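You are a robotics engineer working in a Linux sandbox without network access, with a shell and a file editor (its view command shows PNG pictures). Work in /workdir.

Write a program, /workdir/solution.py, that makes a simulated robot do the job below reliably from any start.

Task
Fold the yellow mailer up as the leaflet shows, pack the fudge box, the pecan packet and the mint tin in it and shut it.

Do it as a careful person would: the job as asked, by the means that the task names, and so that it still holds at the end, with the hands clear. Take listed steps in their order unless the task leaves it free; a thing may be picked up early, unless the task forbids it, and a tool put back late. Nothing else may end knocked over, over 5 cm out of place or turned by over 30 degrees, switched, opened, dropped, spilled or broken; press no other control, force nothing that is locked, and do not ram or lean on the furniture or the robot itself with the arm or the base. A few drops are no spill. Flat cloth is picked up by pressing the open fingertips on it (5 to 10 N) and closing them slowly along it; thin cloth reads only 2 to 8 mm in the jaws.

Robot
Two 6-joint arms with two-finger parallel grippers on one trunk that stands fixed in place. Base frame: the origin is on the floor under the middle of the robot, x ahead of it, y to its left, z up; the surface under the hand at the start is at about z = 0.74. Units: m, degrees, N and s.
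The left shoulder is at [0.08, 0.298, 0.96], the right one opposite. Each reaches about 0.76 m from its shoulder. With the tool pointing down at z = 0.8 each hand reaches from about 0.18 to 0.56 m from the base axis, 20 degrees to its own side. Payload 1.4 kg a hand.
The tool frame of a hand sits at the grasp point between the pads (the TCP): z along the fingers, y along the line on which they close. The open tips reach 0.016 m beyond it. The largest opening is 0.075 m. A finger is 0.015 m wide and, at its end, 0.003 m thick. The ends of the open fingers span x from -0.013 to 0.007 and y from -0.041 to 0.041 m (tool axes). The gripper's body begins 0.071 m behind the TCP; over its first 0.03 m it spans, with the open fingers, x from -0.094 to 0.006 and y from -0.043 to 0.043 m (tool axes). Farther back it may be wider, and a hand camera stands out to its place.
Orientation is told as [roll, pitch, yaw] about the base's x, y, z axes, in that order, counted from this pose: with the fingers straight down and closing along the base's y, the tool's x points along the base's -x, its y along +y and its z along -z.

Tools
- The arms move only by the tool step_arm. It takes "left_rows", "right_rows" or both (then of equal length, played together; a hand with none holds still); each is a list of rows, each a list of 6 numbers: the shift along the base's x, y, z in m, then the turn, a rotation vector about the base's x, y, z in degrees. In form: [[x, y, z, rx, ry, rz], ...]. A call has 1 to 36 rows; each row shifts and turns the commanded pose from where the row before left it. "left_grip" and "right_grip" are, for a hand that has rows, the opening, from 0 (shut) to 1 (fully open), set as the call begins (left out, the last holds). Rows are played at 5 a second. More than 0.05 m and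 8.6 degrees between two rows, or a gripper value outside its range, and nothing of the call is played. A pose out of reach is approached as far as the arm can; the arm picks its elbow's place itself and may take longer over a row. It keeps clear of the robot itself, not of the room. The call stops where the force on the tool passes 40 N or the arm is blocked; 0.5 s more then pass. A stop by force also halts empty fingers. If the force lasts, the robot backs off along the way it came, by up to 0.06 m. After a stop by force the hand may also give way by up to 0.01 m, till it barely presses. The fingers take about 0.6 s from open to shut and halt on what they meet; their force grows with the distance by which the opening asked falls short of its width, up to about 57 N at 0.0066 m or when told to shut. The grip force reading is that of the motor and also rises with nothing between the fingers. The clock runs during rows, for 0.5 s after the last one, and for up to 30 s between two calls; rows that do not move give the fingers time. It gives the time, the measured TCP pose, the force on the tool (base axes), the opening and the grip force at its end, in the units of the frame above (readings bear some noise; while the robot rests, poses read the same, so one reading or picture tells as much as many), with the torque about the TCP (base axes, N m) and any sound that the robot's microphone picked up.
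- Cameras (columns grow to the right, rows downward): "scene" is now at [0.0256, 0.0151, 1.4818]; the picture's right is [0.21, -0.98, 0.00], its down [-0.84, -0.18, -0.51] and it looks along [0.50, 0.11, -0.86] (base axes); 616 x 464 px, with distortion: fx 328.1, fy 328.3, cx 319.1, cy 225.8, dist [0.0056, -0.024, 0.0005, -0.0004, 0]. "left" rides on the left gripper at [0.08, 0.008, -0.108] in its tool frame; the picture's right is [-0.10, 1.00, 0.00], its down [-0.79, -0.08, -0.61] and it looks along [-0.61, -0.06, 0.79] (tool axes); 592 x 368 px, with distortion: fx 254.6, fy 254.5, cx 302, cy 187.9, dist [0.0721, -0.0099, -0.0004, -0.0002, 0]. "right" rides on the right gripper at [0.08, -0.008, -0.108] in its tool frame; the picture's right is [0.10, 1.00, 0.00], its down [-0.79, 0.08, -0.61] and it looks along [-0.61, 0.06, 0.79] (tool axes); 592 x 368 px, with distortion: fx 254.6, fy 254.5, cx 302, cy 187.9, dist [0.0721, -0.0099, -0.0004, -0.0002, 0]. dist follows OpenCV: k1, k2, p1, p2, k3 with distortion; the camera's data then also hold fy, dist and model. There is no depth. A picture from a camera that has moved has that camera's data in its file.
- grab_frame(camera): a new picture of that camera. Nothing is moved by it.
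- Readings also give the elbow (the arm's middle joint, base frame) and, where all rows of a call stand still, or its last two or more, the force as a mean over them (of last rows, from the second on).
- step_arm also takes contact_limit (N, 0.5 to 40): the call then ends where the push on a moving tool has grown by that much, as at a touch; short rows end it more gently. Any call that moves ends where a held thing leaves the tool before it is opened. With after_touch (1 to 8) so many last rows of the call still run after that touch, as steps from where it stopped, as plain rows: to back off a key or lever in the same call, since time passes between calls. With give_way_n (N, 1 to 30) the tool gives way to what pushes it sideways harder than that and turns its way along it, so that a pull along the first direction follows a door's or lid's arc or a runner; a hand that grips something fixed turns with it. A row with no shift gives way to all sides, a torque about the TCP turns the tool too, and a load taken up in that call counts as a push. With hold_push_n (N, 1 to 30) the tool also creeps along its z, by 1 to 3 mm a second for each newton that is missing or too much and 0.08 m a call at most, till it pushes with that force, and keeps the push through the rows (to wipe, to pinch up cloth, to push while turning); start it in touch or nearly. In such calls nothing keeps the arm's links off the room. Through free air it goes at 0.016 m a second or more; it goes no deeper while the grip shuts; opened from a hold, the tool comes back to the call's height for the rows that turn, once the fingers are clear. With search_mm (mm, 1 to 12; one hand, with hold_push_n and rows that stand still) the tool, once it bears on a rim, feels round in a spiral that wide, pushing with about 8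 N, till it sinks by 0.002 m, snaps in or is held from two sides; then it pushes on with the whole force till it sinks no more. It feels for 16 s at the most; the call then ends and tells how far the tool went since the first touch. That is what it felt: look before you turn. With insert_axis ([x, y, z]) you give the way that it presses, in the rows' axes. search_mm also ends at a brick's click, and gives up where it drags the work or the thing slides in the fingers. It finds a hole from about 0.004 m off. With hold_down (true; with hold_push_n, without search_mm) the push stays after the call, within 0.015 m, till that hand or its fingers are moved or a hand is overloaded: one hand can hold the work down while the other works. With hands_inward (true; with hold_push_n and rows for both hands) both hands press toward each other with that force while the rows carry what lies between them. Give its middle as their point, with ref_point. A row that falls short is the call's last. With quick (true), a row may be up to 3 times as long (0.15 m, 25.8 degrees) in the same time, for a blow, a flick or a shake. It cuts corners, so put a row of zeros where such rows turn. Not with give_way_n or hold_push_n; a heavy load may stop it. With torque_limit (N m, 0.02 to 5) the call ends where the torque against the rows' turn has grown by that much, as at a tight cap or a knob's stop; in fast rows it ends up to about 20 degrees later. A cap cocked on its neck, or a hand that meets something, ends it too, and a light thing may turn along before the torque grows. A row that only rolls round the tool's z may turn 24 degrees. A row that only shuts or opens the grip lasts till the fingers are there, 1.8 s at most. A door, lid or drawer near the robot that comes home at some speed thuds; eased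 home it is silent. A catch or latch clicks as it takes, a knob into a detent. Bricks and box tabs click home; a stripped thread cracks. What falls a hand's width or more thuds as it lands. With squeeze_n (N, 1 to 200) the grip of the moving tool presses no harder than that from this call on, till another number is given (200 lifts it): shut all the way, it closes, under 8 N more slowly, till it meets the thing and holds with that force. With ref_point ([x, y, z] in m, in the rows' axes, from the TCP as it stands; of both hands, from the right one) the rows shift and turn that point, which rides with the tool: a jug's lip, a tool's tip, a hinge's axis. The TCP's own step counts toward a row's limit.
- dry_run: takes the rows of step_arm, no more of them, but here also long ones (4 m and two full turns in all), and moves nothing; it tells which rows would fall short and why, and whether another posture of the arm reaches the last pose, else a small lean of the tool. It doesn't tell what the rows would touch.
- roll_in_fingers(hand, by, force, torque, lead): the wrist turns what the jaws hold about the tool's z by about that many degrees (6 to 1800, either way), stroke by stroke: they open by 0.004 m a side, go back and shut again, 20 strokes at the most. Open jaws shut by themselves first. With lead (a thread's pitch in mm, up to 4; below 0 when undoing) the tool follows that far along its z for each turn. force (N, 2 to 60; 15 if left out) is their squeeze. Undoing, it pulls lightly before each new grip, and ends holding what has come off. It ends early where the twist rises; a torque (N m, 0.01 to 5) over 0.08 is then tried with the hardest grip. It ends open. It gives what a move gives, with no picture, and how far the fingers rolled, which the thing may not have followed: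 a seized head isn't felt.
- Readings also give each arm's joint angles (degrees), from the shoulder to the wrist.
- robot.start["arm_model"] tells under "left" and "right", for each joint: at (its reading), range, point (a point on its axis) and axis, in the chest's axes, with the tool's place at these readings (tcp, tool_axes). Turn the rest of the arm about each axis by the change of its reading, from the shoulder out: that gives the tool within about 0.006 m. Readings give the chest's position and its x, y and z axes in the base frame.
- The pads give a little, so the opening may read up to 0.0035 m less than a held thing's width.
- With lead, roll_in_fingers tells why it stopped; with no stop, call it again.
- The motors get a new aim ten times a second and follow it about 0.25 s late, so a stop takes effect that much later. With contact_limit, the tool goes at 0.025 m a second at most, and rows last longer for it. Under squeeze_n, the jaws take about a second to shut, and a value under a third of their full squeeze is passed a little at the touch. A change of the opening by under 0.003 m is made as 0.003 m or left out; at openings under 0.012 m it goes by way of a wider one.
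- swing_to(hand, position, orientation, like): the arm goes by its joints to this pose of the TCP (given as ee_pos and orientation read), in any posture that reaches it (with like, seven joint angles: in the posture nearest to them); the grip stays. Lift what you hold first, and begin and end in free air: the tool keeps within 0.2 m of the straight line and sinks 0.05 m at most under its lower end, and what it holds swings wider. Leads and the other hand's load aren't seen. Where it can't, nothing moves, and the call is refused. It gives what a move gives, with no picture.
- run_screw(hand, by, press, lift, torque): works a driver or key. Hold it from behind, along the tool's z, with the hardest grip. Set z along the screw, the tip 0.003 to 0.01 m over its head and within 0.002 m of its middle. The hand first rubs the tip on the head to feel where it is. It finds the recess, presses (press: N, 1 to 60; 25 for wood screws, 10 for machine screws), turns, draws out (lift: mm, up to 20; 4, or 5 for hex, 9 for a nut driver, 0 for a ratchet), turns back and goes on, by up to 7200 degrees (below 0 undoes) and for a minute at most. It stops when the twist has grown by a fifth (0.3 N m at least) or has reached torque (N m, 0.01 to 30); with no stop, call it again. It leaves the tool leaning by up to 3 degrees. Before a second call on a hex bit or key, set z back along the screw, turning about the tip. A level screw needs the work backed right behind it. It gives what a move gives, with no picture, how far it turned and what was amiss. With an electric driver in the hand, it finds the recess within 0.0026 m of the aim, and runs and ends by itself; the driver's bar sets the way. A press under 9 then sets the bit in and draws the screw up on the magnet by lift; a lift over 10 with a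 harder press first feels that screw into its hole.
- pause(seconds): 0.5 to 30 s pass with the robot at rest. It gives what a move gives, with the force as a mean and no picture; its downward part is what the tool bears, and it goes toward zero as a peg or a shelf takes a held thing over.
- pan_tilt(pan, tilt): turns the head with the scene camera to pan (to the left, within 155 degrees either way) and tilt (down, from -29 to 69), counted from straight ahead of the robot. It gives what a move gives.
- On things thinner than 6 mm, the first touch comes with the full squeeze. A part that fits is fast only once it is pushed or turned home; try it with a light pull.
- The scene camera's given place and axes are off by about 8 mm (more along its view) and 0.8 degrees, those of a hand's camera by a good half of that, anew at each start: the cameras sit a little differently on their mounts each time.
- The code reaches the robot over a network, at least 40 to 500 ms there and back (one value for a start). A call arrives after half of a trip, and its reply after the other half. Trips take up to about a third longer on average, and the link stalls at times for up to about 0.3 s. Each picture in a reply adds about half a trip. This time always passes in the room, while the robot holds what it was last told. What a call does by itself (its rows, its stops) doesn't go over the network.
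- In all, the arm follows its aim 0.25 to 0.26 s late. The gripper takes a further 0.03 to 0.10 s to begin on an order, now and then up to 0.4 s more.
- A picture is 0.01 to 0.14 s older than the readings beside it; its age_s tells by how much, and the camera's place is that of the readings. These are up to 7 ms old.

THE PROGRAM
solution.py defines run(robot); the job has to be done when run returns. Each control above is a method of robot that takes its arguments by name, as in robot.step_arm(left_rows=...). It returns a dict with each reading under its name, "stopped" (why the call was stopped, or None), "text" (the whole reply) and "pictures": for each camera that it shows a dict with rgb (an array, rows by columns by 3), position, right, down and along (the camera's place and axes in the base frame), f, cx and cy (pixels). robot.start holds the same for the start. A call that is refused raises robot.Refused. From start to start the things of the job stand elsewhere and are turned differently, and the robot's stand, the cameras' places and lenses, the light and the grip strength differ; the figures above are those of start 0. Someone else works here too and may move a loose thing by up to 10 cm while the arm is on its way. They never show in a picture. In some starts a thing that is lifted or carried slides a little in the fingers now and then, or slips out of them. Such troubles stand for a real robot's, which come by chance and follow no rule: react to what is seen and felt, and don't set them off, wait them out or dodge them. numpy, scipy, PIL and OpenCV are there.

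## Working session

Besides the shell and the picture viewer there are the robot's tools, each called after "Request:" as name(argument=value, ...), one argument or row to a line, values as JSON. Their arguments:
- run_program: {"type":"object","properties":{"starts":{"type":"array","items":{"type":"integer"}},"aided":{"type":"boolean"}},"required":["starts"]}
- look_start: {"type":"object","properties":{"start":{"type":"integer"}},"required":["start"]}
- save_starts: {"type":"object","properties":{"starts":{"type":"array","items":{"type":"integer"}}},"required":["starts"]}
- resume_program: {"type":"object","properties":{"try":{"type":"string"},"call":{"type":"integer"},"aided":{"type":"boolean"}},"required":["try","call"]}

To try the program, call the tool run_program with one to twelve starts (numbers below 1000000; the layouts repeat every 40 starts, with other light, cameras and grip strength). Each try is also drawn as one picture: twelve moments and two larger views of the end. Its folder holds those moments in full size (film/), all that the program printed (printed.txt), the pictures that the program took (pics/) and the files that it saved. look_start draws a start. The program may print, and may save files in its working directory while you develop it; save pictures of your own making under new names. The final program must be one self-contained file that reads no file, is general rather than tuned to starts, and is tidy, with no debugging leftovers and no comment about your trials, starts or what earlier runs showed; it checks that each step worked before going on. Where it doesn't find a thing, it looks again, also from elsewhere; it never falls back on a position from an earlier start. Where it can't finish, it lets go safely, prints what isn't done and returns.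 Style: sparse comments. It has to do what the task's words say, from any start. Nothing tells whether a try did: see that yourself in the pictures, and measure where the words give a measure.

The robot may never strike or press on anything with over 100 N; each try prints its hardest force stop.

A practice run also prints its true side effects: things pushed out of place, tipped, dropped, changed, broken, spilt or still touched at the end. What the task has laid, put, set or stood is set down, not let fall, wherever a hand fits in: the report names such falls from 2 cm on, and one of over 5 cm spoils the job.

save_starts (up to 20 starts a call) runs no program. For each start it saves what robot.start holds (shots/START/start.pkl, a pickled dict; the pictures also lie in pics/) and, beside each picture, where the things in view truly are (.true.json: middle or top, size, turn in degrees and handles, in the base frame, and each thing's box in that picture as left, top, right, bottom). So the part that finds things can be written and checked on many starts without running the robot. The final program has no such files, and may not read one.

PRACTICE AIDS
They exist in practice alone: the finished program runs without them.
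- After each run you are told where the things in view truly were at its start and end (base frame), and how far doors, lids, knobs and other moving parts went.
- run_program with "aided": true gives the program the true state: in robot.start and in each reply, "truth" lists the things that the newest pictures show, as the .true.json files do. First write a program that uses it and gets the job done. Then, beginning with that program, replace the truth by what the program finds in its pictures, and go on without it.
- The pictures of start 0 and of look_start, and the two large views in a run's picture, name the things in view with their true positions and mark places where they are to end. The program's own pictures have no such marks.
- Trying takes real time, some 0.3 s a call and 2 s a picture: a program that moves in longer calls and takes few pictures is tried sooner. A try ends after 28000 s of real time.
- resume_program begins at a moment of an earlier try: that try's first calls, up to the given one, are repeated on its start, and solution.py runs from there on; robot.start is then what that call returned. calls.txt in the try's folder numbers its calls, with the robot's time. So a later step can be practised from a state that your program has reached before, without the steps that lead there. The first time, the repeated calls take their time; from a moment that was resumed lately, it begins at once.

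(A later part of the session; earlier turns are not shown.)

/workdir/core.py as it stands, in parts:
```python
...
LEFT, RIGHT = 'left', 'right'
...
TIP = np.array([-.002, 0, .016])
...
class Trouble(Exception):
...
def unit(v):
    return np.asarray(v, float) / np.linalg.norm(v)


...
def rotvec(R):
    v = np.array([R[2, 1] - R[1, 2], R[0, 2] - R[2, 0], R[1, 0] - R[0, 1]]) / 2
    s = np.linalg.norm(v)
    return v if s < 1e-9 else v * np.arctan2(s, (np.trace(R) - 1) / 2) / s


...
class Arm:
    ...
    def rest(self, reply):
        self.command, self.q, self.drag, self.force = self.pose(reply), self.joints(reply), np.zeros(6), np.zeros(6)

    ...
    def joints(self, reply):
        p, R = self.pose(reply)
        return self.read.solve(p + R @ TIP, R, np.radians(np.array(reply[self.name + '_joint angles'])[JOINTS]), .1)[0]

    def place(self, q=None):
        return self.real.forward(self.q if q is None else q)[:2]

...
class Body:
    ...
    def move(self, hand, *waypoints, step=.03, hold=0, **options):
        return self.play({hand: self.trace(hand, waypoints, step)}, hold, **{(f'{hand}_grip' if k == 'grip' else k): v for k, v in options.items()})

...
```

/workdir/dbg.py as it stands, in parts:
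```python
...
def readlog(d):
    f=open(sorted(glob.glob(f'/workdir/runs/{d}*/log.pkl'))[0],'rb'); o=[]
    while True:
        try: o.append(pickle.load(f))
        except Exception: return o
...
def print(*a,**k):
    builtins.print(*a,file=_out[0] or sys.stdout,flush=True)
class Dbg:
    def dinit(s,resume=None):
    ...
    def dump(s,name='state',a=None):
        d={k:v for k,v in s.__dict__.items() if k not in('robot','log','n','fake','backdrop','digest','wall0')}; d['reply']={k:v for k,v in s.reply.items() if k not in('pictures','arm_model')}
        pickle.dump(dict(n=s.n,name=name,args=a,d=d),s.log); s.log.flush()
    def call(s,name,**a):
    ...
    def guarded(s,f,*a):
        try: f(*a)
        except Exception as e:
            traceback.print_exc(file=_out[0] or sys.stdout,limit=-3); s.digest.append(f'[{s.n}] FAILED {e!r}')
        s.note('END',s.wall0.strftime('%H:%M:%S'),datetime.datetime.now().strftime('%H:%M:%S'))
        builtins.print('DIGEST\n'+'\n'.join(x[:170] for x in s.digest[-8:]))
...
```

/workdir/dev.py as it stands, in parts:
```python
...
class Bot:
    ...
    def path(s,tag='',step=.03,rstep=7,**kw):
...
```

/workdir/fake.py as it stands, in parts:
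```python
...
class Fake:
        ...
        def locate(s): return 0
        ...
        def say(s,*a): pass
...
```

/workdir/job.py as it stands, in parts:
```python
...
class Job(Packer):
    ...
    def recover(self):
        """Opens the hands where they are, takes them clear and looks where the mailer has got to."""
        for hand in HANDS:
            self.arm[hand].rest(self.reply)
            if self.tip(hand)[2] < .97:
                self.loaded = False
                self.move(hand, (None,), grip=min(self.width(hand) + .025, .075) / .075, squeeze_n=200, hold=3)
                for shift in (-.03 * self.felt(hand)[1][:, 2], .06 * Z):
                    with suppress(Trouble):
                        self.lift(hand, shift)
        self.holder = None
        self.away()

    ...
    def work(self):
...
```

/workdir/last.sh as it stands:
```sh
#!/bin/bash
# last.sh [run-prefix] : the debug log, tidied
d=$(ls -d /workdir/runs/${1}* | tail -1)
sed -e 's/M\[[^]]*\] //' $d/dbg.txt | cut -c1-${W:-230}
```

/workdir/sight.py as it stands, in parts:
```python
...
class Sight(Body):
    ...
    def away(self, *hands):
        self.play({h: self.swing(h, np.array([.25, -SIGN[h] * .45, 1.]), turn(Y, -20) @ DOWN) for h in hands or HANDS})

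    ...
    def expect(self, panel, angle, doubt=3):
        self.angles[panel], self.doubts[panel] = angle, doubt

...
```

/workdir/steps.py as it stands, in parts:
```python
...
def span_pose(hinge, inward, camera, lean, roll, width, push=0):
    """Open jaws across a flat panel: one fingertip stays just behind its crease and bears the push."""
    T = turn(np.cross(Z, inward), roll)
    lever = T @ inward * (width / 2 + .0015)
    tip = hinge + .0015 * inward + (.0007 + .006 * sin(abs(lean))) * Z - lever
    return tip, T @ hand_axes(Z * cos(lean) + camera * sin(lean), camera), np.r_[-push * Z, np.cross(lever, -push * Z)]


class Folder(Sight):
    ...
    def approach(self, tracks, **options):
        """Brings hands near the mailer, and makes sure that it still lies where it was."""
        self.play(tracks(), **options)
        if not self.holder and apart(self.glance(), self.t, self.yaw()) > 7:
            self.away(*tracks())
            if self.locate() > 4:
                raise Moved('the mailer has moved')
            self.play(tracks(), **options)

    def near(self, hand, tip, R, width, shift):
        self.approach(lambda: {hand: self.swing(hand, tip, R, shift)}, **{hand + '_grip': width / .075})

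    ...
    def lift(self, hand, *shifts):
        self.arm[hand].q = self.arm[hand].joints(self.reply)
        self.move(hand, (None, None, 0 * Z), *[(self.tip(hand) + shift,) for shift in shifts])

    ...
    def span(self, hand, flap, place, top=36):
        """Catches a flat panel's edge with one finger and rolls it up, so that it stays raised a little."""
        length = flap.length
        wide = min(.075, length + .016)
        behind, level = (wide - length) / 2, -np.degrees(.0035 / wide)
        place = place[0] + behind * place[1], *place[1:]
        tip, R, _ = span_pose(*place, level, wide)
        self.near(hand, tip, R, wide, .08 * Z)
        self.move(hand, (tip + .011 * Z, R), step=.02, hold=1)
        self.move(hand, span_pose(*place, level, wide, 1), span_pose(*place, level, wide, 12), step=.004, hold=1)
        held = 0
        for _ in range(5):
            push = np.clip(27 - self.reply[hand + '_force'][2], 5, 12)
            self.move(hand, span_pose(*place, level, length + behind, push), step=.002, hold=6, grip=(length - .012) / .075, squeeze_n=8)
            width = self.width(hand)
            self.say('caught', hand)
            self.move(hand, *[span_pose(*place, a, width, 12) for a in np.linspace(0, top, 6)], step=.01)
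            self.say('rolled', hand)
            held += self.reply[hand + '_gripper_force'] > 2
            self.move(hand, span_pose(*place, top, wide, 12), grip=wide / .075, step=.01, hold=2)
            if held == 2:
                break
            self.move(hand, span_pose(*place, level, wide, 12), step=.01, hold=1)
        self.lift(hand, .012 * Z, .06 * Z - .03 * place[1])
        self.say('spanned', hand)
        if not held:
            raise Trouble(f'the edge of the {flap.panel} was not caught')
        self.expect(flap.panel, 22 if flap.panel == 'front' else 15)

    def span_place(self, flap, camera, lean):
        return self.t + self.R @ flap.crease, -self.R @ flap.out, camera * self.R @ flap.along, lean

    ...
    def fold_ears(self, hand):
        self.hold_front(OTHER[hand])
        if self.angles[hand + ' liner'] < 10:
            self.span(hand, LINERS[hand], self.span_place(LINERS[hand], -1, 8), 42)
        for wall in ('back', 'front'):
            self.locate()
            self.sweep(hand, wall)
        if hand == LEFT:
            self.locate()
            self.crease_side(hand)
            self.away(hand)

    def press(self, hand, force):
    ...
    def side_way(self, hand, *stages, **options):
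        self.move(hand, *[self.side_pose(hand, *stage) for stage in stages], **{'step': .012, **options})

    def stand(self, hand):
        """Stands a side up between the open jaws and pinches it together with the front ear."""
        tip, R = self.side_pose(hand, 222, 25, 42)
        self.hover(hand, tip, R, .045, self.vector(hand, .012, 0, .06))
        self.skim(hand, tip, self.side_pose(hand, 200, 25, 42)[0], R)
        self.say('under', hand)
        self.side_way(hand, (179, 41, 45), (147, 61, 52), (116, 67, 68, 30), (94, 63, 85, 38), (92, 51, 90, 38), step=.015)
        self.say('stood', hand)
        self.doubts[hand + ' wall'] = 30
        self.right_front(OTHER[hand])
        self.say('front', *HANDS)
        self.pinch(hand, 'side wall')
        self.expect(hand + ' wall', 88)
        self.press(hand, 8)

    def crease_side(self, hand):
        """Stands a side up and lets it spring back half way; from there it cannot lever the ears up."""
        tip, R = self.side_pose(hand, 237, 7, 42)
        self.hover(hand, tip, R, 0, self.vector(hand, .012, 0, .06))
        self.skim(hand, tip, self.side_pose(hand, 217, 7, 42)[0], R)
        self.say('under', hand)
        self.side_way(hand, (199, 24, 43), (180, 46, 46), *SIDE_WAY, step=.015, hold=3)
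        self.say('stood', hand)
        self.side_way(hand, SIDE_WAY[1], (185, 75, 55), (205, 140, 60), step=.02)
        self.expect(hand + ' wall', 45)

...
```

Request:
run_program(
  starts=[0,4,7],
  aided=true,
)

```text
start 0: the program ran to its end; ended at 521 s after 252 calls; force stops 0; side effects: care box right front ear is still touched; picture: runs/087_start0/film.png
truly, at the start (base frame, m): yellow mailer middle [0.4, 0.108, 0.741], turned -89.0 degrees; fudge box middle [0.301, 0.407, 0.749], turned -158.0 degrees; yellow mailer inside top [0.404, 0.108, 0.743], turned -89.0 degrees; pecan packet middle [0.553, 0.327, 0.748], turned -106.0 degrees; mint tin middle [0.438, -0.321, 0.748], turned 178.0 degrees; yellow mailer right front ear middle [0.317, -0.007, 0.741], turned to -0.0 degrees (shut 90.0, open 0.0); yellow mailer left front ear middle [0.313, 0.22, 0.741], turned to -0.0 degrees (shut 90.0, open 0.0); yellow mailer right outer wall middle [0.402, -0.018, 0.741], turned to -0.0 degrees (shut 90.0, open 0.0); yellow mailer front wall middle [0.314, 0.106, 0.741], turned to 0.0 degrees (shut 90.0, open 0.0); yellow mailer right wall top middle [0.403, -0.054, 0.741], turned to 0.0 degrees (shut 90.0, open 0.0); yellow mailer left wall top middle [0.398, 0.27, 0.741], turned to 0.0 degrees (shut 90.0, open 0.0); yellow mailer right inner wall middle [0.403, -0.089, 0.741], turned to 0.0 degrees (shut 90.0, open 0.0); yellow mailer left inner wall middle [0.397, 0.305, 0.741], turned to 0.0 degrees (shut 90.0, open 0.0); yellow mailer left outer wall middle [0.398, 0.234, 0.741], turned to -0.0 degrees (shut 90.0, open 0.0); yellow mailer left back ear middle [0.483, 0.223, 0.741], turned to 0.0 degrees (shut 90.0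, open 0.0); yellow mailer right back ear middle [0.487, -0.004, 0.741], turned to 0.0 degrees (shut 90.0, open 0.0)
truly, at the end (base frame, m): yellow mailer middle [0.384, 0.029, 0.752], turned -87.0 degrees; fudge box middle [0.301, 0.407, 0.749], turned -158.0 degrees; yellow mailer inside top [0.388, 0.029, 0.753], turned -87.0 degrees; pecan packet middle [0.508, 0.428, 0.748], turned -20.0 degrees; yellow mailer right front ear middle [0.359, -0.066, 0.772], turned to 87.6 degrees (shut 90.0, open 0.0); yellow mailer left inner wall middle [0.378, 0.128, 0.834], turned to 72.9 degrees (shut 90.0, open 0.0); yellow mailer right outer wall middle [0.39, -0.096, 0.745], turned to 12.3 degrees (shut 90.0, open 0.0); yellow mailer left front ear middle [0.35, 0.114, 0.792], turned to 87.7 degrees (shut 90.0, open 0.0); yellow mailer right inner wall middle [0.392, -0.132, 0.784], turned to 53.9 degrees (shut 90.0, open 0.0); yellow mailer right back ear middle [0.435, -0.069, 0.779], turned to 74.1 degrees (shut 90.0, open 0.0); yellow mailer left back ear middle [0.425, 0.122, 0.8], turned to 74.9 degrees (shut 90.0, open 0.0); yellow mailer left wall top middle [0.377, 0.158, 0.819], turned to 31.4 degrees (shut 90.0, open 0.0); yellow mailer left outer wall middle [0.378, 0.14, 0.789], turned to 49.3 degrees (shut 90.0, open 0.0); yellow mailer right wall top middle [0.392, -0.131, 0.75], turned to 33.4 degrees (shut 90.0, open 0.0); yellow mailer front wall middle [0.331, 0.022, 0.784], turned to 91.6 degrees (shut 90.0, open 0.0); yellow mailer back wall middle [0.451, 0.029, 0.781], turned to 65.4 degrees (shut 90.0, open 0.0)
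truly, parts that move: yellow mailer right front ear turns from 90 (shut) to 0 (open) degrees: -0 at the start, -8.9 to 148.8 on the way, 87.6 at the end; yellow mailer left front ear turns from 90 (shut) to 0 (open) degrees: -0 at the start, -5.9 to 151.2 on the way, 87.7 at the end; yellow mailer right outer wall turns from 90 (shut) to 0 (open) degrees: -0 at the start, -1.8 to 25.1 on the way, 12.3 at the end; yellow mailer front wall turns from 90 (shut) to 0 (open) degrees: 0 at the start, 0 to 140.7 on the way, 91.6 at the end; yellow mailer right wall top turns from 90 (shut) to 0 (open) degrees: 0 at the start, -3.1 to 33.6 on the way, 33.4 at the end; yellow mailer left wall top turns from 90 (shut) to 0 (open) degrees: 0 at the start, -4.5 to 62.7 on the way, 31.4 at the end; yellow mailer right inner wall turns from 90 (shut) to 0 (open) degrees: 0 at the start, 0 to 104.9 on the way, 53.9 at the end; yellow mailer left inner wall turns from 90 (shut) to 0 (open) degrees: 0 at the start, 0 to 125 on the way, 72.9 at the end
DIGEST
[252] 521s TROUBLE fold_sides a move fell short seat>move>play | M[0.384, 0.029, 0.752] y-87 t6 F=92 B=65 lfe=88 rfe=88 lbe=75 lo=49 lt=31 li=72.9 ro=12 rt=33 ri=54 
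[252] FAILED Trouble('a move fell short')
[252] 521s END 01:18:05 01:27:07 | M[0.384, 0.029, 0.752] y-87 t6 F=92 B=65 lfe=88 rfe=88 lbe=75 lo=49 lt=31 li=72.9 ro=12 rt=33 ri=54

start 4: the program ran to its end; ended at 848 s after 358 calls; force stops 1, the hardest at 40 N; side effects: care box right front ear is still touched; care box left roll is still touched; care box left inner is still touched; picture: runs/087_start4/film.png
truly, at the start (base frame, m): yellow mailer middle [0.398, 0.005, 0.741], turned -167.0 degrees; fudge box middle [0.494, 0.411, 0.749], turned 131.0 degrees; yellow mailer inside top [0.399, 0.001, 0.743], turned -167.0 degrees; pecan packet middle [0.478, 0.261, 0.748], turned -143.0 degrees; mint tin middle [0.238, -0.207, 0.748], turned -129.0 degrees; yellow mailer front wall middle [0.379, 0.089, 0.741], turned to 0.0 degrees (shut 90.0, open 0.0); yellow mailer right front ear middle [0.268, 0.063, 0.741], turned to -0.0 degrees (shut 90.0, open 0.0); yellow mailer right outer wall middle [0.275, -0.022, 0.741], turned to -0.0 degrees (shut 90.0, open 0.0); yellow mailer right wall top middle [0.24, -0.03, 0.741], turned to 0.0 degrees (shut 90.0, open 0.0); yellow mailer right inner wall middle [0.206, -0.038, 0.741], turned to 0.0 degrees (shut 90.0, open 0.0); yellow mailer left front ear middle [0.49, 0.113, 0.741], turned to -0.0 degrees (shut 90.0, open 0.0); yellow mailer right back ear middle [0.306, -0.103, 0.741], turned to 0.0 degrees (shut 90.0, open 0.0); yellow mailer back wall middle [0.417, -0.079, 0.741], turned to -0.0 degrees (shut 90.0, open 0.0); yellow mailer right lid wing middle [0.332, -0.185, 0.741], turned to 0.0 degrees (shut 90.0, open 0.0); yellow mailer left outer wall middle [0.521, 0.033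, 0.741], turned to -0.0 degrees (shut 90.0, open 0.0); yellow mailer lid middle [0.435, -0.162, 0.741], turned to -0.0 degrees (shut 90.0, open 0.0)
truly, at the end (base frame, m): yellow mailer middle [0.404, -0.01, 0.741], turned -83.0 degrees; fudge box middle [0.494, 0.411, 0.749], turned 131.0 degrees; yellow mailer inside top [0.408, -0.009, 0.743], turned -83.0 degrees; pecan packet middle [0.397, 0.393, 0.748], turned 167.0 degrees; mint tin middle [0.318, -0.38, 0.748], turned -136.0 degrees; yellow mailer left wall top middle [0.393, 0.08, 0.809], turned to 38.7 degrees (shut 90.0, open 0.0); yellow mailer right front ear middle [0.384, -0.105, 0.773], turned to 83.7 degrees (shut 90.0, open 0.0); yellow mailer left inner wall middle [0.396, 0.05, 0.826], turned to 24.5 degrees (shut 90.0, open 0.0); yellow mailer left outer wall middle [0.393, 0.083, 0.774], turned to 90.4 degrees (shut 90.0, open 0.0); yellow mailer left front ear middle [0.362, 0.076, 0.773], turned to 90.0 degrees (shut 90.0, open 0.0); yellow mailer right outer wall middle [0.419, -0.134, 0.749], turned to 12.6 degrees (shut 90.0, open 0.0); yellow mailer right back ear middle [0.461, -0.1, 0.779], turned to 74.0 degrees (shut 90.0, open 0.0); yellow mailer left back ear middle [0.438, 0.084, 0.78], turned to 91.7 degrees (shut 90.0, open 0.0); yellow mailer right inner wall middle [0.424, -0.179, 0.788], turned to 65.7 degrees (shut 90.0, open 0.0); yellow mailer right wall top middle [0.423, -0.169, 0.756], turned to -0.3 degrees (shut 90.0, open 0.0); yellow mailer front wall middle [0.349, -0.016, 0.774], turned to 89.0 degrees (shut 90.0, open 0.0)
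truly, parts that move: yellow mailer front wall turns from 90 (shut) to 0 (open) degrees: 0 at the start, 0 to 140.7 on the way, 89 at the end; yellow mailer right front ear turns from 90 (shut) to 0 (open) degrees: -0 at the start, -7.1 to 158.2 on the way, 83.7 at the end; yellow mailer right outer wall turns from 90 (shut) to 0 (open) degrees: -0 at the start, -1.2 to 15.6 on the way, 12.6 at the end; yellow mailer right wall top turns from 90 (shut) to 0 (open) degrees: 0 at the start, -2.8 to 11.6 on the way, -0.3 at the end; yellow mailer right inner wall turns from 90 (shut) to 0 (open) degrees: 0 at the start, -0.1 to 120.5 on the way, 65.7 at the end; yellow mailer left front ear turns from 90 (shut) to 0 (open) degrees: -0 at the start, -5.8 to 151 on the way, 90 at the end; yellow mailer right back ear turns from 90 (shut) to 0 (open) degrees: 0 at the start, -8.9 to 142.8 on the way, 74 at the end; yellow mailer back wall turns from 90 (shut) to 0 (open) degrees: -0 at the start, -0.2 to 140 on the way, 68.7 at the end
DIGEST
[173] 425s TROUBLE fold_ears the edge of the left liner was not caught span | M[0.395, -0.005, 0.742] y-91 t0 F=76 B=65 lfe=-1 rfe=-2 rbe=1 lo=-1 
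[212] 514s TROUBLE fold_ears the edge of the left liner was not caught span | M[0.389, -0.003, 0.741] y-92 t0 F=79 B=63 lfe=-1 rbe=1 
[293] 705s TROUBLE fold_ears the edge of the right liner was not caught span | M[0.396, -0.01, 0.742] y-93 t0 F=78 B=58 lfe=79 rfe=-2 lo=41 lt=1 li=24 ri=1 
[301] see q0.96 err(1.8,-6.8,1.2) 
[303] see q0.95 err(2.9,-7.4,1.8) 
[358] 848s TROUBLE fold_sides stopped in row 3 (left hand): the force on the tool passed its limit at 40 N (the readings are from after the stop); the commanded pose is n
[358] FAILED Trouble('stopped in row 3 (left hand): the force on the tool passed its limit at 40 N (the readings are from after the stop); the commanded pose is now the m
[358] 848s END 01:18:05 01:32:50 | M[0.404, -0.01, 0.741] y-83 t0 F=89 B=65 lfe=90 rfe=84 lbe=92 rbe=74 lo=90.4 lt=39 li=24 ro=13 ri=65.7

start 7: the program ran to its end; ended at 550 s after 257 calls; force stops 0; side effects: care box right inner is still touched; care box left side is still touched; care box left inner is still touched; picture: runs/087_start7/film.png
truly, at the start (base frame, m): yellow mailer middle [0.437, -0.131, 0.741], turned -41.0 degrees; fudge box middle [0.366, 0.267, 0.749], turned -90.0 degrees; yellow mailer inside top [0.439, -0.128, 0.743], turned -41.0 degrees; pecan packet middle [0.549, 0.304, 0.748], turned -45.0 degrees; mint tin middle [0.49, -0.364, 0.748], turned -134.0 degrees; yellow mailer left inner wall middle [0.288, -0.001, 0.741], turned to -0.0 degrees (shut 90.0, open 0.0); yellow mailer left wall top middle [0.315, -0.024, 0.741], turned to -0.0 degrees (shut 90.0, open 0.0); yellow mailer left back ear middle [0.407, 0.008, 0.741], turned to 0.0 degrees (shut 90.0, open 0.0); yellow mailer left front ear middle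 [0.295, -0.12, 0.741], turned to -0.0 degrees (shut 90.0, open 0.0); yellow mailer left outer wall middle [0.342, -0.048, 0.741], turned to -0.0 degrees (shut 90.0, open 0.0); yellow mailer left lid wing middle [0.47, 0.068, 0.741], turned to 0.0 degrees (shut 90.0, open 0.0); yellow mailer front wall middle [0.38, -0.196, 0.741], turned to 0.0 degrees (shut 90.0, open 0.0); yellow mailer right front ear middle [0.466, -0.27, 0.741], turned to -0.0 degrees (shut 90.0, open 0.0); yellow mailer back wall middle [0.494, -0.065, 0.741], turned to -0.0 degrees (shut 90.0, open 0.0); yellow mailer lid middle [0.55, -0.002, 0.741], turned to -0.0 degrees (shut 90.0, open 0.0); yellow mailer right outer wall middle [0.531, -0.214, 0.741], turned to -0.0 degrees (shut 90.0, open 0.0)
truly, at the end (base frame, m): yellow mailer middle [0.458, 0.045, 0.787], turned -114.0 degrees; fudge box middle [0.369, 0.376, 0.749], turned -20.0 degrees; yellow mailer inside top [0.462, 0.042, 0.789], turned -114.0 degrees; pecan packet middle [0.526, 0.354, 0.748], turned -21.0 degrees; mint tin middle [0.508, -0.4, 0.748], turned -149.0 degrees; yellow mailer left inner wall middle [0.478, 0.09, 0.86], turned to 113.4 degrees (shut 90.0, open 0.0); yellow mailer left outer wall middle [0.485, 0.104, 0.862], turned to 89.6 degrees (shut 90.0, open 0.0); yellow mailer left wall top middle [0.477, 0.087, 0.891], turned to 49.2 degrees (shut 90.0, open 0.0); yellow mailer left front ear middle [0.443, 0.117, 0.865], turned to 89.3 degrees (shut 90.0, open 0.0); yellow mailer right inner wall middle [0.4, -0.089, 0.778], turned to -52.2 degrees (shut 90.0, open 0.0); yellow mailer right front ear middle [0.373, -0.034, 0.769], turned to 59.6 degrees (shut 90.0, open 0.0); yellow mailer left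 back ear middle [0.524, 0.081, 0.865], turned to 89.5 degrees (shut 90.0, open 0.0); yellow mailer right wall top middle [0.4, -0.087, 0.744], turned to 134.6 degrees (shut 90.0, open 0.0); yellow mailer right outer wall middle [0.412, -0.06, 0.741], turned to 29.5 degrees (shut 90.0, open 0.0); yellow mailer right back ear middle [0.459, -0.068, 0.773], turned to 74.4 degrees (shut 90.0, open 0.0); yellow mailer front wall middle [0.392, 0.058, 0.813], turned to 67.7 degrees (shut 90.0, open 0.0)
truly, parts that move: yellow mailer left inner wall turns from 90 (shut) to 0 (open) degrees: -0 at the start, -0.3 to 115.9 on the way, 113.4 at the end; yellow mailer left wall top turns from 90 (shut) to 0 (open) degrees: -0 at the start, -1.5 to 50.4 on the way, 49.2 at the end; yellow mailer left back ear turns from 90 (shut) to 0 (open) degrees: 0 at the start, -5.7 to 144.5 on the way, 89.5 at the end; yellow mailer left front ear turns from 90 (shut) to 0 (open) degrees: -0 at the start, -17.5 to 149.8 on the way, 89.3 at the end; yellow mailer left outer wall turns from 90 (shut) to 0 (open) degrees: -0 at the start, -0.6 to 96.8 on the way, 89.6 at the end; yellow mailer left lid wing turns from 90 (shut) to 0 (open) degrees: 0 at the start, -15 to 2.5 on the way, -2.4 at the end; yellow mailer front wall turns from 90 (shut) to 0 (open) degrees: 0 at the start, -1.4 to 140.1 on the way, 67.7 at the end; yellow mailer right front ear turns from 90 (shut) to 0 (open) degrees: -0 at the start, -4.7 to 147.8 on the way, 59.6 at the end
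DIGEST
[56] 109s TROUBLE clear_table stopped in row 4 (right hand): the held thing left the tool; the commanded pose is now the measured one park>play | M[0.437, -0.131, 0.741] 
[257] 550s TROUBLE fold_sides stopped in row 11 (left hand): the arm was blocked; the commanded pose is now the measured one seat>move>play | M[0.458, 0.044, 0.787] y-114
[257] FAILED Trouble('stopped in row 11 (left hand): the arm was blocked; the commanded pose is now the measured one')
[257] 550s END 01:18:06 01:27:28 | M[0.458, 0.044, 0.787] y-114 t30 F=68 B=62 lfe=89 rfe=60 lbe=90 rbe=74 lo=89.6 lt=49 li=113.4 ro=30 rt=136.0 ri=-54
```

```bash
cd /workdir && for s in 0 7; do echo == $s; W=200 ./last.sh 087_start$s | grep -v "^  <" | sed -n '/STEP fold_sides/,$p' | sed -e 's/lfe=.. rfe=.. lbe=.. rbe=.. //' | head -9; done; echo == 4;  W=200 ./last.sh 087_start4 | sed -n '/STEP fold_ears left/,$p' | grep -v "see q\|stops so" | head -42 | cut -c1-150
```

```text
== 0
[216] 452s STEP fold_sides
[217] see q0.97 err(-0.6,-0.9,0.4) moved 5/1 B~58 | y-91 t0 F=77 B=58 lo=42 lt=1 li=24 ri=18 
[219] low r[220 -19 22] e[2 6 3] F[1 0 1] w45.2/0  | y-91 t0 F=77 B=58 lo=42 lt=1 li=24 ri=18 
[220] under r[198 -18 22] e[2 4 3] F[0 1 0] w45.2/0  | y-91 t0 F=77 B=58 lo=42 lt=1 li=24 ri=18 
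[221] stood r[117 -20 50] e[-25 -2 1] F[4 1 3] w45.6/2  | y-91 t0 F=77 B=61 lo=42 lt=1 li=24 ro=25 rt=19 ri=100.0 
[222] front l[-64 -57 44] e[5 -2 4] F[-3 -2 6] w2.3/57 r[114 -22 50] e[-22 -1 1] F[4 0 2] w45.6/1  | y-91 t0 F=88 B=61 lo=38 lt=1 li=24 ro=20 rt=16 ri=104.9 
[223] pinched r[93 -18 54] e[-1 -4 -3] F[1 -1 2] w2.0/57  | y-91 t0 F=88 B=56 lo=37 lt=1 li=24 ro=9 rt=34 ri=54 
[228] see q0.97 err(-1.2,-1.1,-0.5) moved 3/-1 B~56 | y-91 t0 F=88 B=56 lfe=82 rfe=90 lbe=75 lo=37 lt=1 li=24 ro=9 rt=34 ri=54 
[231] pinched l[-96 53 45] e[-1 -2 2] F[0 -1 3] w2.7/14  | y-91 t0 F=88 B=56 lfe=82 rfe=90 lbe=76 lo=37 lt=1 li=24 ro=9 rt=34 ri=54 lw=1 
== 7
[222] 478s STEP fold_sides
[223] see q0.96 err(1.4,-0.3,0.2) moved 5/1 B~58 | y-90 t0 F=77 B=60 lo=40 lt=1 li=27 rt=-1 ri=19 
[225] low r[220 -20 23] e[2 6 2] F[1 0 0] w44.8/0  | y-90 t0 F=77 B=60 lo=40 lt=1 li=27 rt=-1 ri=19 
[226] under r[198 -19 23] e[2 6 2] F[0 0 0] w44.8/0  | y-90 t0 F=77 B=59 lo=40 lt=1 li=27 rt=-1 ri=19 
[227] stood r[114 -19 52] e[-22 -3 -1] F[5 -1 3] w45.1/2  | y-90 t0 F=77 B=62 lo=40 lt=1 li=27 ro=24 rt=14 ri=105.0 
[228] front l[-65 -58 46] e[5 2 2] F[-2 -1 6] w2.6/52 r[114 -19 51] e[-22 -3 0] F[4 0 2] w44.8/1  | y-90 t0 F=88 B=62 lo=35 lt=1 li=27 ro=20 rt=13 ri=108.2 
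[229] pinched r[109 -14 57] e[-17 -8 -6] F[-1 1 2] w20.7/50  | y-90 t0 F=85 B=59 lo=34 lt=1 li=27 ro=20 rt=134.3 ri=-15 
[234] see q0.96 err(1.5,-2.0,0.1) moved 20/-1 B~57 | y-91 t0 F=73 B=61 lo=37 lt=1 li=27 rt=133.7 ri=-33 
[237] pinched l[-101 48 46] e[4 2 2] F[0 -1 2] w2.6/18  | y-91 t0 F=73 B=60 lo=37 lt=1 li=27 rt=133.7 ri=-34 lw=-2 
== 4
[142] 350s STEP fold_ears left
[146] pinched r[63 -66 45] e[-1 -2 0] F[1 -1 0] w2.5/59  | y-100 t0 F=70 B=68 lfe=-1 rfe=-2 rbe=1 rw=1 
[149] held r[67 -61 45] e[-2 -2 1] F[-2 0 4] w2.5/58  | y-91 t0 F=77 B=65 lfe=-1 rfe=-2 rbe=1 rw=1 
[153] caught l[-200 -29 3] e[7 2 -3] F[0 -2 14] w52.0/1  | y-91 t0 F=77 B=65 lfe=-1 rfe=-2 rbe=1 
[154] rolled l[-187 -29 22] e[9 2 -2] F[-3 -1 13] w50.8/0  | y-91 t0 F=77 B=65 lfe=-1 rfe=-2 rbe=1 
[157] caught l[-202 -30 2] e[9 3 -3] F[-3 -1 12] w57.8/9  | y-91 t0 F=77 B=65 lfe=-1 rfe=-2 rbe=1 
[158] rolled l[-188 -29 23] e[8 2 -1] F[-3 -1 12] w52.0/0  | y-91 t0 F=77 B=65 lfe=-1 rfe=-2 rbe=1 li=1 
[161] caught l[-202 -30 2] e[9 3 -2] F[-1 -1 14] w57.4/10  | y-91 t0 F=76 B=65 lfe=-1 rfe=-2 rbe=1 lo=-1 
[162] rolled l[-188 -29 22] e[8 2 -1] F[-3 0 12] w51.4/0  | y-91 t0 F=76 B=65 lfe=-1 rfe=-2 rbe=1 lo=-1 li=1 
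[165] caught l[-202 -30 2] e[9 3 -2] F[-2 -1 12] w57.1/9  | y-91 t0 F=76 B=65 lfe=-1 rfe=-2 rbe=1 lo=-1 
[166] rolled l[-188 -29 22] e[8 2 -1] F[-2 -1 13] w51.3/0  | y-91 t0 F=76 B=65 lfe=-1 rfe=-2 rbe=1 lo=-1 li=1 
[169] caught l[-203 -30 2] e[9 3 -2] F[-3 -1 12] w57.0/8  | y-91 t0 F=76 B=65 lfe=-1 rfe=-2 rbe=1 lo=-1 
[170] rolled l[-189 -29 23] e[9 2 -1] F[-2 -1 12] w51.6/0  | y-91 t0 F=76 B=65 lfe=-1 rfe=-2 rbe=1 lo=-1 
[173] spanned l[-240 -22 65] e[-1 -8 -2] F[1 0 -1] w74.5/0  | y-91 t0 F=76 B=65 lfe=-1 rfe=-2 rbe=1 lo=-1 
[173] 425s TROUBLE fold_ears the edge of the left liner was not caught span
[181] 438s STEP fold_ears left
[185] pinched r[68 -68 41] e[-6 4 6] F[1 0 1] w2.2/57  | y-92 t1 F=78 B=64 lfe=-1 rbe=1 rw=1 
[188] held r[76 -61 39] e[-9 4 8] F[-1 0 7] w2.2/58  | y-92 t0 F=79 B=64 lfe=-1 rbe=1 rw=1 
[192] caught l[-202 -32 3] e[9 5 -3] F[1 0 14] w50.8/1  | y-92 t0 F=79 B=63 lfe=-1 rbe=1 
[193] rolled l[-189 -32 22] e[11 5 -3] F[-4 0 9] w49.9/0  | y-92 t0 F=79 B=63 lfe=-1 rbe=1 
[196] caught l[-205 -33 3] e[11 6 -3] F[-3 -1 8] w53.9/4  | y-92 t0 F=79 B=63 lfe=-1 rbe=1 
[197] rolled l[-195 -32 23] e[16 5 -3] F[-5 0 9] w51.3/0  | y-92 t0 F=79 B=63 lfe=-1 rbe=1 
[200] caught l[-207 -33 3] e[14 6 -3] F[-2 0 8] w52.0/0  | y-92 t0 F=79 B=63 lfe=-1 rbe=1 
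[201] rolled l[-195 -32 23] e[17 5 -3] F[-5 -1 9] w51.3/0  | y-92 t0 F=79 B=63 lfe=-1 rbe=1 
[204] caught l[-208 -33 3] e[14 6 -3] F[-3 -1 9] w51.7/0  | y-92 t0 F=79 B=63 lfe=-1 rbe=1 
[205] rolled l[-196 -32 23] e[18 5 -3] F[-5 0 9] w51.2/0  | y-92 t0 F=79 B=63 lfe=-1 rbe=1 
[208] caught l[-207 -33 3] e[14 6 -3] F[-3 0 10] w51.4/0  | y-92 t0 F=79 B=63 lfe=-1 rbe=1 
[209] rolled l[-196 -32 23] e[18 5 -3] F[-7 0 8] w50.8/0  | y-92 t0 F=79 B=63 lfe=-1 rbe=1 
[212] spanned l[-245 -27 71] e[-2 -6 -7] F[1 0 -1] w75.0/0  | y-92 t0 F=79 B=63 lfe=-1 rbe=1 
[212] 514s TROUBLE fold_ears the edge of the left liner was not caught span
[220] 528s STEP fold_ears left
[224] pinched r[70 -69 33] e[-8 5 14] F[0 0 1] w2.1/58  | y-95 t0 F=79 B=62 lfe=-1 rbe=1 rw=1 
[227] held r[80 -57 32] e[-11 12 15] F[1 -3 10] w2.1/58  | y-91 t0 F=81 B=62 lfe=-1 rbe=1 rw=1 
[231] caught l[-199 -36 2] e[5 9 -2] F[0 0 13] w70.1/6  | y-91 t0 F=81 B=62 lfe=-1 rbe=1 
[232] rolled l[-189 -36 27] e[4 9 -1] F[-2 -1 10] w61.2/8  | y-91 t0 F=81 B=62 lfe=-1 rbe=1 lt=5 li=40 
[235] caught l[-201 -36 3] e[8 9 -3] F[-2 -1 8] w60.7/5  | y-91 t0 F=81 B=62 rbe=1 lt=-2 li=11 
[236] rolled l[-188 -37 28] e[7 10 -5] F[-2 -2 12] w58.3/11  | y-91 t0 F=81 B=62 rbe=1 lt=1 li=52 
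[238] spanned l[-225 -38 95] e[2 3 -5] F[2 0 0] w75.0/0  | y-91 t0 F=81 B=62 rbe=1 li=23 
[241] behind l[-127 78 10] e[3 1 -5] F[-1 1 1] w0.0/0  | y-91 t0 F=81 B=62 lbe=3 rbe=1 li=22 
[242] 90 l[-99 26 32] e[5 7 0] F[-2 2 -1] w0.0/0  | y-91 t0 F=81 B=69 lbe=93 li=22 
[243] swept l[-64 40 30] e[1 4 -4] F[-1 -2 2] w0.0/0  | y-91 t0 F=81 B=58 lbe=143 
[244] out l[-161 20 95] e[1 -2 -5] F[0 0 -1] w0.0/0  | y-91 t0 F=81 B=57 lbe=74 rbe=1 li=22 
```

```bash
cd /workdir && cat > tmp/spans.py <<'E'
import sys; sys.path.insert(0,'/workdir')
from dbg import *
for run in sys.argv[1:]:
    L=[e for e in readlog(run) if e['name']=='step_arm']
    for k,e in enumerate(L):
        a=e['args']
        if a.get('squeeze_n')==8 and k+1<len(L):
            h='left' if 'left_rows' in a else 'right'; p=L[k-1]['d']; r=p['reply']; arm=p['arm'][h]
            tip,R=arm.place(arm.joints(r)); Rp=arm.place()[1]; F=np.array(r[h+'_force']); T=np.array(r[h+'_ft_torque']); w=r[h+'_grip_width']
            inward=np.sign(np.cross(arm.force[3:],Z)@R[:,1])*R[:,1]; inward=unit(inward*[1,1,0])
            ax=np.cross(inward,Z); T=T-np.cross(R@TIP,F)
            if arm.force[3:]@ax>0: ax=-ax; inward=-inward
            ns=(F[2]+T@ax/(w/2+.0015))/2
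            t1=e['d']['arm'][h].place(e['d']['arm'][h].joints(e['d']['reply']))[0]; w1=e['d']['reply'][h+'_grip_width']
            print(run,e['n'],h[0],f"Fz{F[2]:.0f} Fin{F@inward:.1f} Ns{ns:.1f} Nm{F[2]-ns:.1f} rollerr{np.degrees(rotvec(R@Rp.T))@ax:.1f} w{w*1e3:.0f}>{w1*1e3:.0f}/{e['d']['reply'][h+'_gripper_force']:.0f} slid{((t1-tip)@-inward+(w-w1)/2)*1e3:.0f} then {L[k+1]['d']['reply'][h+'_grip_width']*1e3:.0f}/{L[k+1]['d']['reply'][h+'_gripper_force']:.0f}")
E
python3 tmp/spans.py 087_start0 087_start4 087_start7 | sed 's/087_start//'
```

```text
0 66 l Fz24 Fin1.5 Ns3.3 Nm20.8 rollerr-1.0 w75>66/11 slid2 then 53/0
0 70 l Fz19 Fin-2.5 Ns19.2 Nm-0.1 rollerr-1.8 w74>61/6 slid1 then 61/6
0 74 l Fz21 Fin-1.7 Ns20.0 Nm0.7 rollerr-2.0 w74>60/9 slid-0 then 60/7
0 118 l Fz18 Fin1.0 Ns6.6 Nm11.2 rollerr-1.2 w64>55/5 slid1 then 45/7
0 122 l Fz14 Fin-1.4 Ns13.2 Nm0.8 rollerr-2.4 w64>44/5 slid3 then 44/5
0 151 l Fz22 Fin2.5 Ns3.9 Nm17.7 rollerr-1.3 w74>69/5 slid1 then 56/0
0 155 l Fz16 Fin-1.9 Ns16.2 Nm-0.2 rollerr-1.9 w75>60/10 slid1 then 60/9
0 159 l Fz15 Fin-0.4 Ns12.3 Nm3.0 rollerr-1.5 w74>63/6 slid0 then 58/15
0 197 r Fz21 Fin3.2 Ns2.1 Nm18.5 rollerr-1.5 w74>70/6 slid2 then 60/15
0 201 r Fz16 Fin-1.2 Ns13.3 Nm2.3 rollerr-1.8 w75>60/11 slid3 then 59/11
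4 66 r Fz16 Fin2.5 Ns3.9 Nm12.0 rollerr-0.9 w74>62/7 slid4 then 53/0
4 70 r Fz13 Fin0.5 Ns12.3 Nm0.8 rollerr-2.2 w75>61/10 slid1 then 61/6
4 74 r Fz14 Fin0.6 Ns13.4 Nm1.1 rollerr-2.0 w75>59/10 slid2 then 59/9
4 120 l Fz15 Fin0.8 Ns5.9 Nm9.4 rollerr-1.4 w64>44/7 slid8 then 44/7
4 124 l Fz14 Fin-0.4 Ns12.6 Nm1.6 rollerr-2.2 w64>47/8 slid1 then 44/10
4 153 l Fz19 Fin3.2 Ns0.6 Nm18.4 rollerr-1.0 w74>52/1 slid16 then 51/0
4 157 l Fz16 Fin-3.0 Ns15.8 Nm0.1 rollerr-3.0 w75>58/9 slid1 then 52/0
4 161 l Fz14 Fin-2.3 Ns14.2 Nm-0.2 rollerr-3.1 w75>57/10 slid0 then 51/0
4 165 l Fz16 Fin-2.6 Ns15.3 Nm0.5 rollerr-3.2 w75>57/9 slid0 then 51/0
4 169 l Fz15 Fin-2.2 Ns14.8 Nm0.4 rollerr-3.3 w75>57/8 slid1 then 52/0
4 192 l Fz15 Fin3.8 Ns0.7 Nm14.1 rollerr-0.4 w74>51/1 slid18 then 50/0
4 196 l Fz10 Fin-2.3 Ns9.7 Nm0.2 rollerr-2.9 w75>54/4 slid3 then 51/0
4 200 l Fz11 Fin-3.1 Ns10.2 Nm0.4 rollerr-4.3 w75>52/0 slid1 then 51/0
4 204 l Fz12 Fin-3.1 Ns12.1 Nm-0.1 rollerr-4.6 w74>52/0 slid1 then 51/0
4 208 l Fz12 Fin-3.5 Ns12.6 Nm-0.2 rollerr-4.7 w74>51/0 slid1 then 51/0
4 231 l Fz12 Fin2.8 Ns0.7 Nm11.6 rollerr-0.5 w74>70/6 slid2 then 61/8
4 235 l Fz8 Fin-1.1 Ns8.4 Nm-0.0 rollerr-2.2 w75>61/5 slid1 then 58/11
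4 273 r Fz34 Fin3.8 Ns-0.4 Nm34.5 rollerr0.8 w74>63/7 slid6 then 50/0
4 277 r Fz29 Fin1.0 Ns2.8 Nm25.8 rollerr-0.7 w75>73/5 slid-1 then 49/0
4 281 r Fz30 Fin1.3 Ns5.2 Nm24.5 rollerr-0.7 w75>70/7 slid-1 then 51/0
4 285 r Fz29 Fin-0.6 Ns9.8 Nm19.1 rollerr-0.8 w74>73/7 slid-1 then 52/0
4 289 r Fz29 Fin-1.9 Ns11.5 Nm17.9 rollerr-0.8 w74>69/6 slid-0 then 52/0
4 312 r Fz16 Fin0.0 Ns15.8 Nm0.6 rollerr-1.3 w75>71/7 slid-1 then 62/8
4 316 r Fz12 Fin-0.2 Ns11.8 Nm0.5 rollerr-2.7 w75>61/6 slid1 then 61/6
7 80 r Fz18 Fin0.3 Ns5.3 Nm12.2 rollerr-1.4 w64>51/5 slid2 then 46/6
7 84 r Fz12 Fin-0.4 Ns11.8 Nm-0.1 rollerr-2.1 w64>44/7 slid3 then 44/7
7 106 l Fz16 Fin2.6 Ns5.5 Nm10.3 rollerr-1.1 w63>48/10 slid2 then 45/7
7 110 l Fz14 Fin0.2 Ns12.3 Nm1.3 rollerr-2.1 w64>46/5 slid1 then 44/8
7 161 l Fz16 Fin2.3 Ns3.0 Nm13.1 rollerr-1.3 w75>72/6 slid0 then 67/9
7 165 l Fz14 Fin1.3 Ns7.2 Nm6.5 rollerr-1.4 w75>64/7 slid2 then 61/9
7 203 r Fz19 Fin2.8 Ns4.3 Nm14.3 rollerr-1.0 w74>69/5 slid0 then 63/5
7 207 r Fz13 Fin-1.2 Ns13.7 Nm-0.3 rollerr-1.8 w75>62/11 slid1 then 62/8
```

```bash
cd /workdir && W=170 ./last.sh 087_start7 | sed -n '/STEP clear_table/,/STEP raise_wall front/p' | grep -v "see q" | head -30; echo; W=220 ./last.sh 087_start4 | sed -n '/STEP fold_sides/,$p' | head -8;  W=220 ./last.sh 087_start0 | sed -n '/STEP fold_ears left/,/STEP fold_ears right/p' | tail -7
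```

```text
[36] 69s STEP clear_table
[38] item fudge box 2.51 [0.36 0.27] 90 err[-0. -1.] 0 tilt 0
[38] item mint tin 1.59 [ 0.49  -0.359] 46 err[2. 0.] 0 tilt 0
[38] item pecan packet 1.94 [0.542 0.309] 134 err[-1.  0.] -1 tilt 0
[41] item fudge box 2.81 [0.355 0.27 ] 90 err[-5. -1.] 0 tilt 0
[43] grip l[-321 250 5] e[3 0 1] F[-1 2 4] w47.7/14  | y-41 t0 
[46] set l[-390 335 6] e[4 1 -2] F[1 0 7] w47.7/14  | y-41 t0 
[52] item mint tin 2.39 [ 0.488 -0.364] 226 err[-0. -5.] 0 tilt 0
[54] grip r[196 -146 2] e[0 1 4] F[0 -1 2] w43.7/16  | y-41 t0 
  <56> stopped in row 4 (right hand): the held thing left the tool; the commanded pose is now the measured one
[56] 109s TROUBLE clear_table stopped in row 4 (right hand): the held thing left the tool; the commanded pose is now the measured one park>play
[61] 116s STEP clear_table
[63] item fudge box 2.37 [0.362 0.38 ] 160 err[-0.  0.] 0 tilt 0
[63] item mint tin 2.07 [ 0.507 -0.395] 32 err[0. 0.] 1 tilt 0
[63] item pecan packet 1.95 [0.542 0.309] 134 err[-1.  0.] -1 tilt 0
[66] item pecan packet 2.79 [0.542 0.312] 136 err[-1.  3.] 1 tilt 0
[68] grip l[-205 402 3] e[2 1 3] F[-2 -2 0] w49.6/9  | y-41 t0 
[71] set l[-255 425 2] e[3 0 2] F[2 1 5] w49.6/9  | y-41 t0 
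[74] 141s STEP raise_wall front

[331] 791s STEP fold_sides
[332] see q0.96 err(0.2,0.7,0.5) moved 5/2 B~58 | y-90 t0 F=92 B=59 lfe=88 rfe=97 rbe=74 lo=38 lt=1 li=24 ri=21 
[334] low r[224 -16 29] e[-2 2 -4] F[0 0 0] w44.4/0  | y-90 t0 F=93 B=59 lfe=88 rfe=97 rbe=74 lo=38 lt=1 li=24 ri=21 
[335] under r[203 -13 28] e[-3 0 -3] F[1 1 -1] w44.4/0  | y-90 t0 F=92 B=59 lfe=88 rfe=97 rbe=74 lo=38 lt=1 li=24 ri=21 
[336] stood r[99 -15 56] e[-7 -7 -5] F[1 -2 2] w44.5/1  | y-90 t0 F=93 B=57 lfe=88 rfe=93 rbe=76 lo=38 lt=1 li=24 ro=16 rt=12 ri=119.9 
[337] front l[-79 -57 65] e[5 -15 -14] F[-3 -2 25] w1.6/58 r[100 -15 56] e[-8 -7 -5] F[1 -2 1] w44.5/0  | y-90 t0 F=91 B=57 lfe=86 rfe=84 rbe=74 lo=38 lt=1 li=24 ro=15 rt=11 ri=120.5 
[338] pinched r[95 -15 56] e[-3 -7 -5] F[2 -1 1] w1.9/58  | y-90 t0 F=88 B=57 lfe=83 rfe=90 rbe=74 lo=38 lt=1 li=24 ro=13 ri=66.0 
[343] see q0.97 err(-0.3,0.8,-0.5) moved 2/0 B~55 | y-89 t1 F=89 B=57 lfe=82 rfe=88 rbe=74 lo=33 lt=1 li=24 ro=13 ri=65.8 
[173] swept l[-62 -32 19] e[0 -5 3] F[0 1 -1] w0.0/22  | y-92 t0 F=77 B=60 lfe=151 rfe=-1 lbe=75 lt=-2 li=17 
[174] out l[-158 -13 88] e[-2 -5 2] F[0 0 0] w0.0/21  | y-92 t0 F=77 B=60 lfe=77 rfe=-1 lbe=75 lt=-2 li=17 lw=1 
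[175] see q0.97 err(-1.1,-0.7,0.1) moved 6/-1 rbe~-2 B~60 | y-92 t0 F=77 B=60 lfe=77 rfe=-1 lbe=75 lt=-2 li=17 lw=1 
[177] low l[-234 -16 5] e[-3 4 2] F[0 1 0] w0.0/22  | y-92 t0 F=77 B=60 lfe=77 rfe=-1 lbe=75 lt=-2 li=17 
[178] under l[-216 -13 5] e[-1 1 2] F[0 0 0] w0.0/22  | y-92 t0 F=77 B=60 lfe=77 rfe=-1 lbe=75 li=21 
[179] stood l[-91 -16 91] e[1 -6 1] F[-2 -1 1] w0.0/22  | y-92 t0 F=77 B=60 lfe=89 rfe=-1 lbe=88 lo=87.2 lt=4 li=30 lw=1 
[181] 384s STEP fold_ears right
```

```bash
cd /workdir && python3 - <<'E'
s=open('steps.py').read()
def rep(a,b,n=1):
    global s
    assert s.count(a)>=1,a
    s=s.replace(a,b,n)
a=s.index("        tip, R, _ = span_pose(*place, level, wide)\n"); b=s.index("    def span_place")
s=s[:a]+'''        tip, R, _ = span_pose(*place, 10, wide)
        self.near(hand, tip, R, wide, .08 * Z)
        held = 0
        for tilt in (0, -1.3, 1.3, -2.5):
            self.move(hand, (tip + .011 * Z, R), step=.02, hold=1)
            self.move(hand, span_pose(*place, 10, wide, 1), span_pose(*place, 10, wide, 11), step=.004)
            while held < 2:
                self.move(hand, span_pose(*place, level + tilt, wide, 11), step=.005, hold=1)
                self.move(hand, span_pose(*place, level + tilt, length + behind, 11), step=.002, hold=6, grip=(length - .012) / .075, squeeze_n=8)
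                width = self.width(hand)
                self.say('caught', hand)
                self.move(hand, *[span_pose(*place, a, width, 11) for a in np.linspace(0, top, 6)], step=.01)
                self.say('rolled', hand)
                caught = self.reply[hand + '_gripper_force'] > 2
                self.move(hand, span_pose(*place, top, wide, 11), grip=wide / .075, step=.01, hold=2)
                if not caught:
                    break
                held += 1
            self.lift(hand, .012 * Z, .04 * Z - .02 * place[1])
            if held == 2:
                break
        self.lift(hand, .03 * Z)
        self.say('spanned', hand)
        if not held:
            raise Trouble(f'the edge of the {flap.panel} was not caught')
        self.expect(flap.panel, 22 if flap.panel == 'front' else 15)

'''+s[b:]
rep('''        if hand == LEFT:
            self.locate()
            self.crease_side(hand)
            self.away(hand)
''','''        self.locate()
        self.crease_side(hand)
        if hand == LEFT:
            self.away(hand)
''')
a=s.index('''        """Stands a side up between the open jaws'''); b=s.index("        self.say('stood', hand)\n        self.doubts[hand + ' wall'] = 30")
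s=s[:a]+'''        """Stands a half raised side up between the open jaws and pinches it together with the front ear."""
        self.side_way(hand, (200, 127, 50), grip=.6, step=.03, hold=1)
        self.side_way(hand, (152, 69, 50), (140, 68, 56), (116, 68, 68, 30), (94, 63, 85, 38), (92, 51, 90, 38), step=.012)
'''+s[b:]
rep("self.expect(hand + ' wall', 45)","self.expect(hand + ' wall', 42)\n        self.expect(hand + ' liner', 24)")
open('steps.py','w').write(s)
s=open('job.py').read()
rep("            self.arm[hand].rest(self.reply)\n","            self.arm[hand].q = self.arm[hand].joints(self.reply)\n")
open('job.py','w').write(s)
E
cat > solution.py <<'E'
import sys; sys.path.insert(0,'/workdir')
from dbg import *
from job import *
class B(Dbg,Job):
    def go(s):
        s.locate(); s.crease_side(RIGHT)
        s.rest_of_work('fold_sides')
def run(robot):
    b=B(robot); b.dinit(('087_start0',216)); b.guarded(b.go)
E
cat >> dbg.py <<'E'
def rest_of_work(s,first):
    real=s.insist; on=[False]
    def insist(step,*a,**k):
        on[0]|=(step.__name__,*a)[:len(first.split())]==tuple(first.split())
        if on[0]: return real(step,*a,**k)
    s.insist=insist; s.surveyed=lambda:None; call=s.call; s.call=lambda n,**k: call(n,**k) if n!='pan_tilt' else None
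    s.work(); del s.insist,s.surveyed,s.call
Dbg.rest_of_work=rest_of_work
E
sed -i "s/if k not in('robot','log','n','fake','backdrop','digest','wall0')/if k not in('robot','log','n','fake','backdrop','digest','wall0') and not callable(v)/" dbg.py; python3 fake.py 0 4
```

```text
0 671s 321 park mint [ 0.44 -0.38]; park peca [0.52 0.42]; lead; lead; lead; lead; park fudg [0.32 0.4 ]
4 611s 293 park mint [ 0.33 -0.38]; park peca [0.39 0.38]; lead; lead
```

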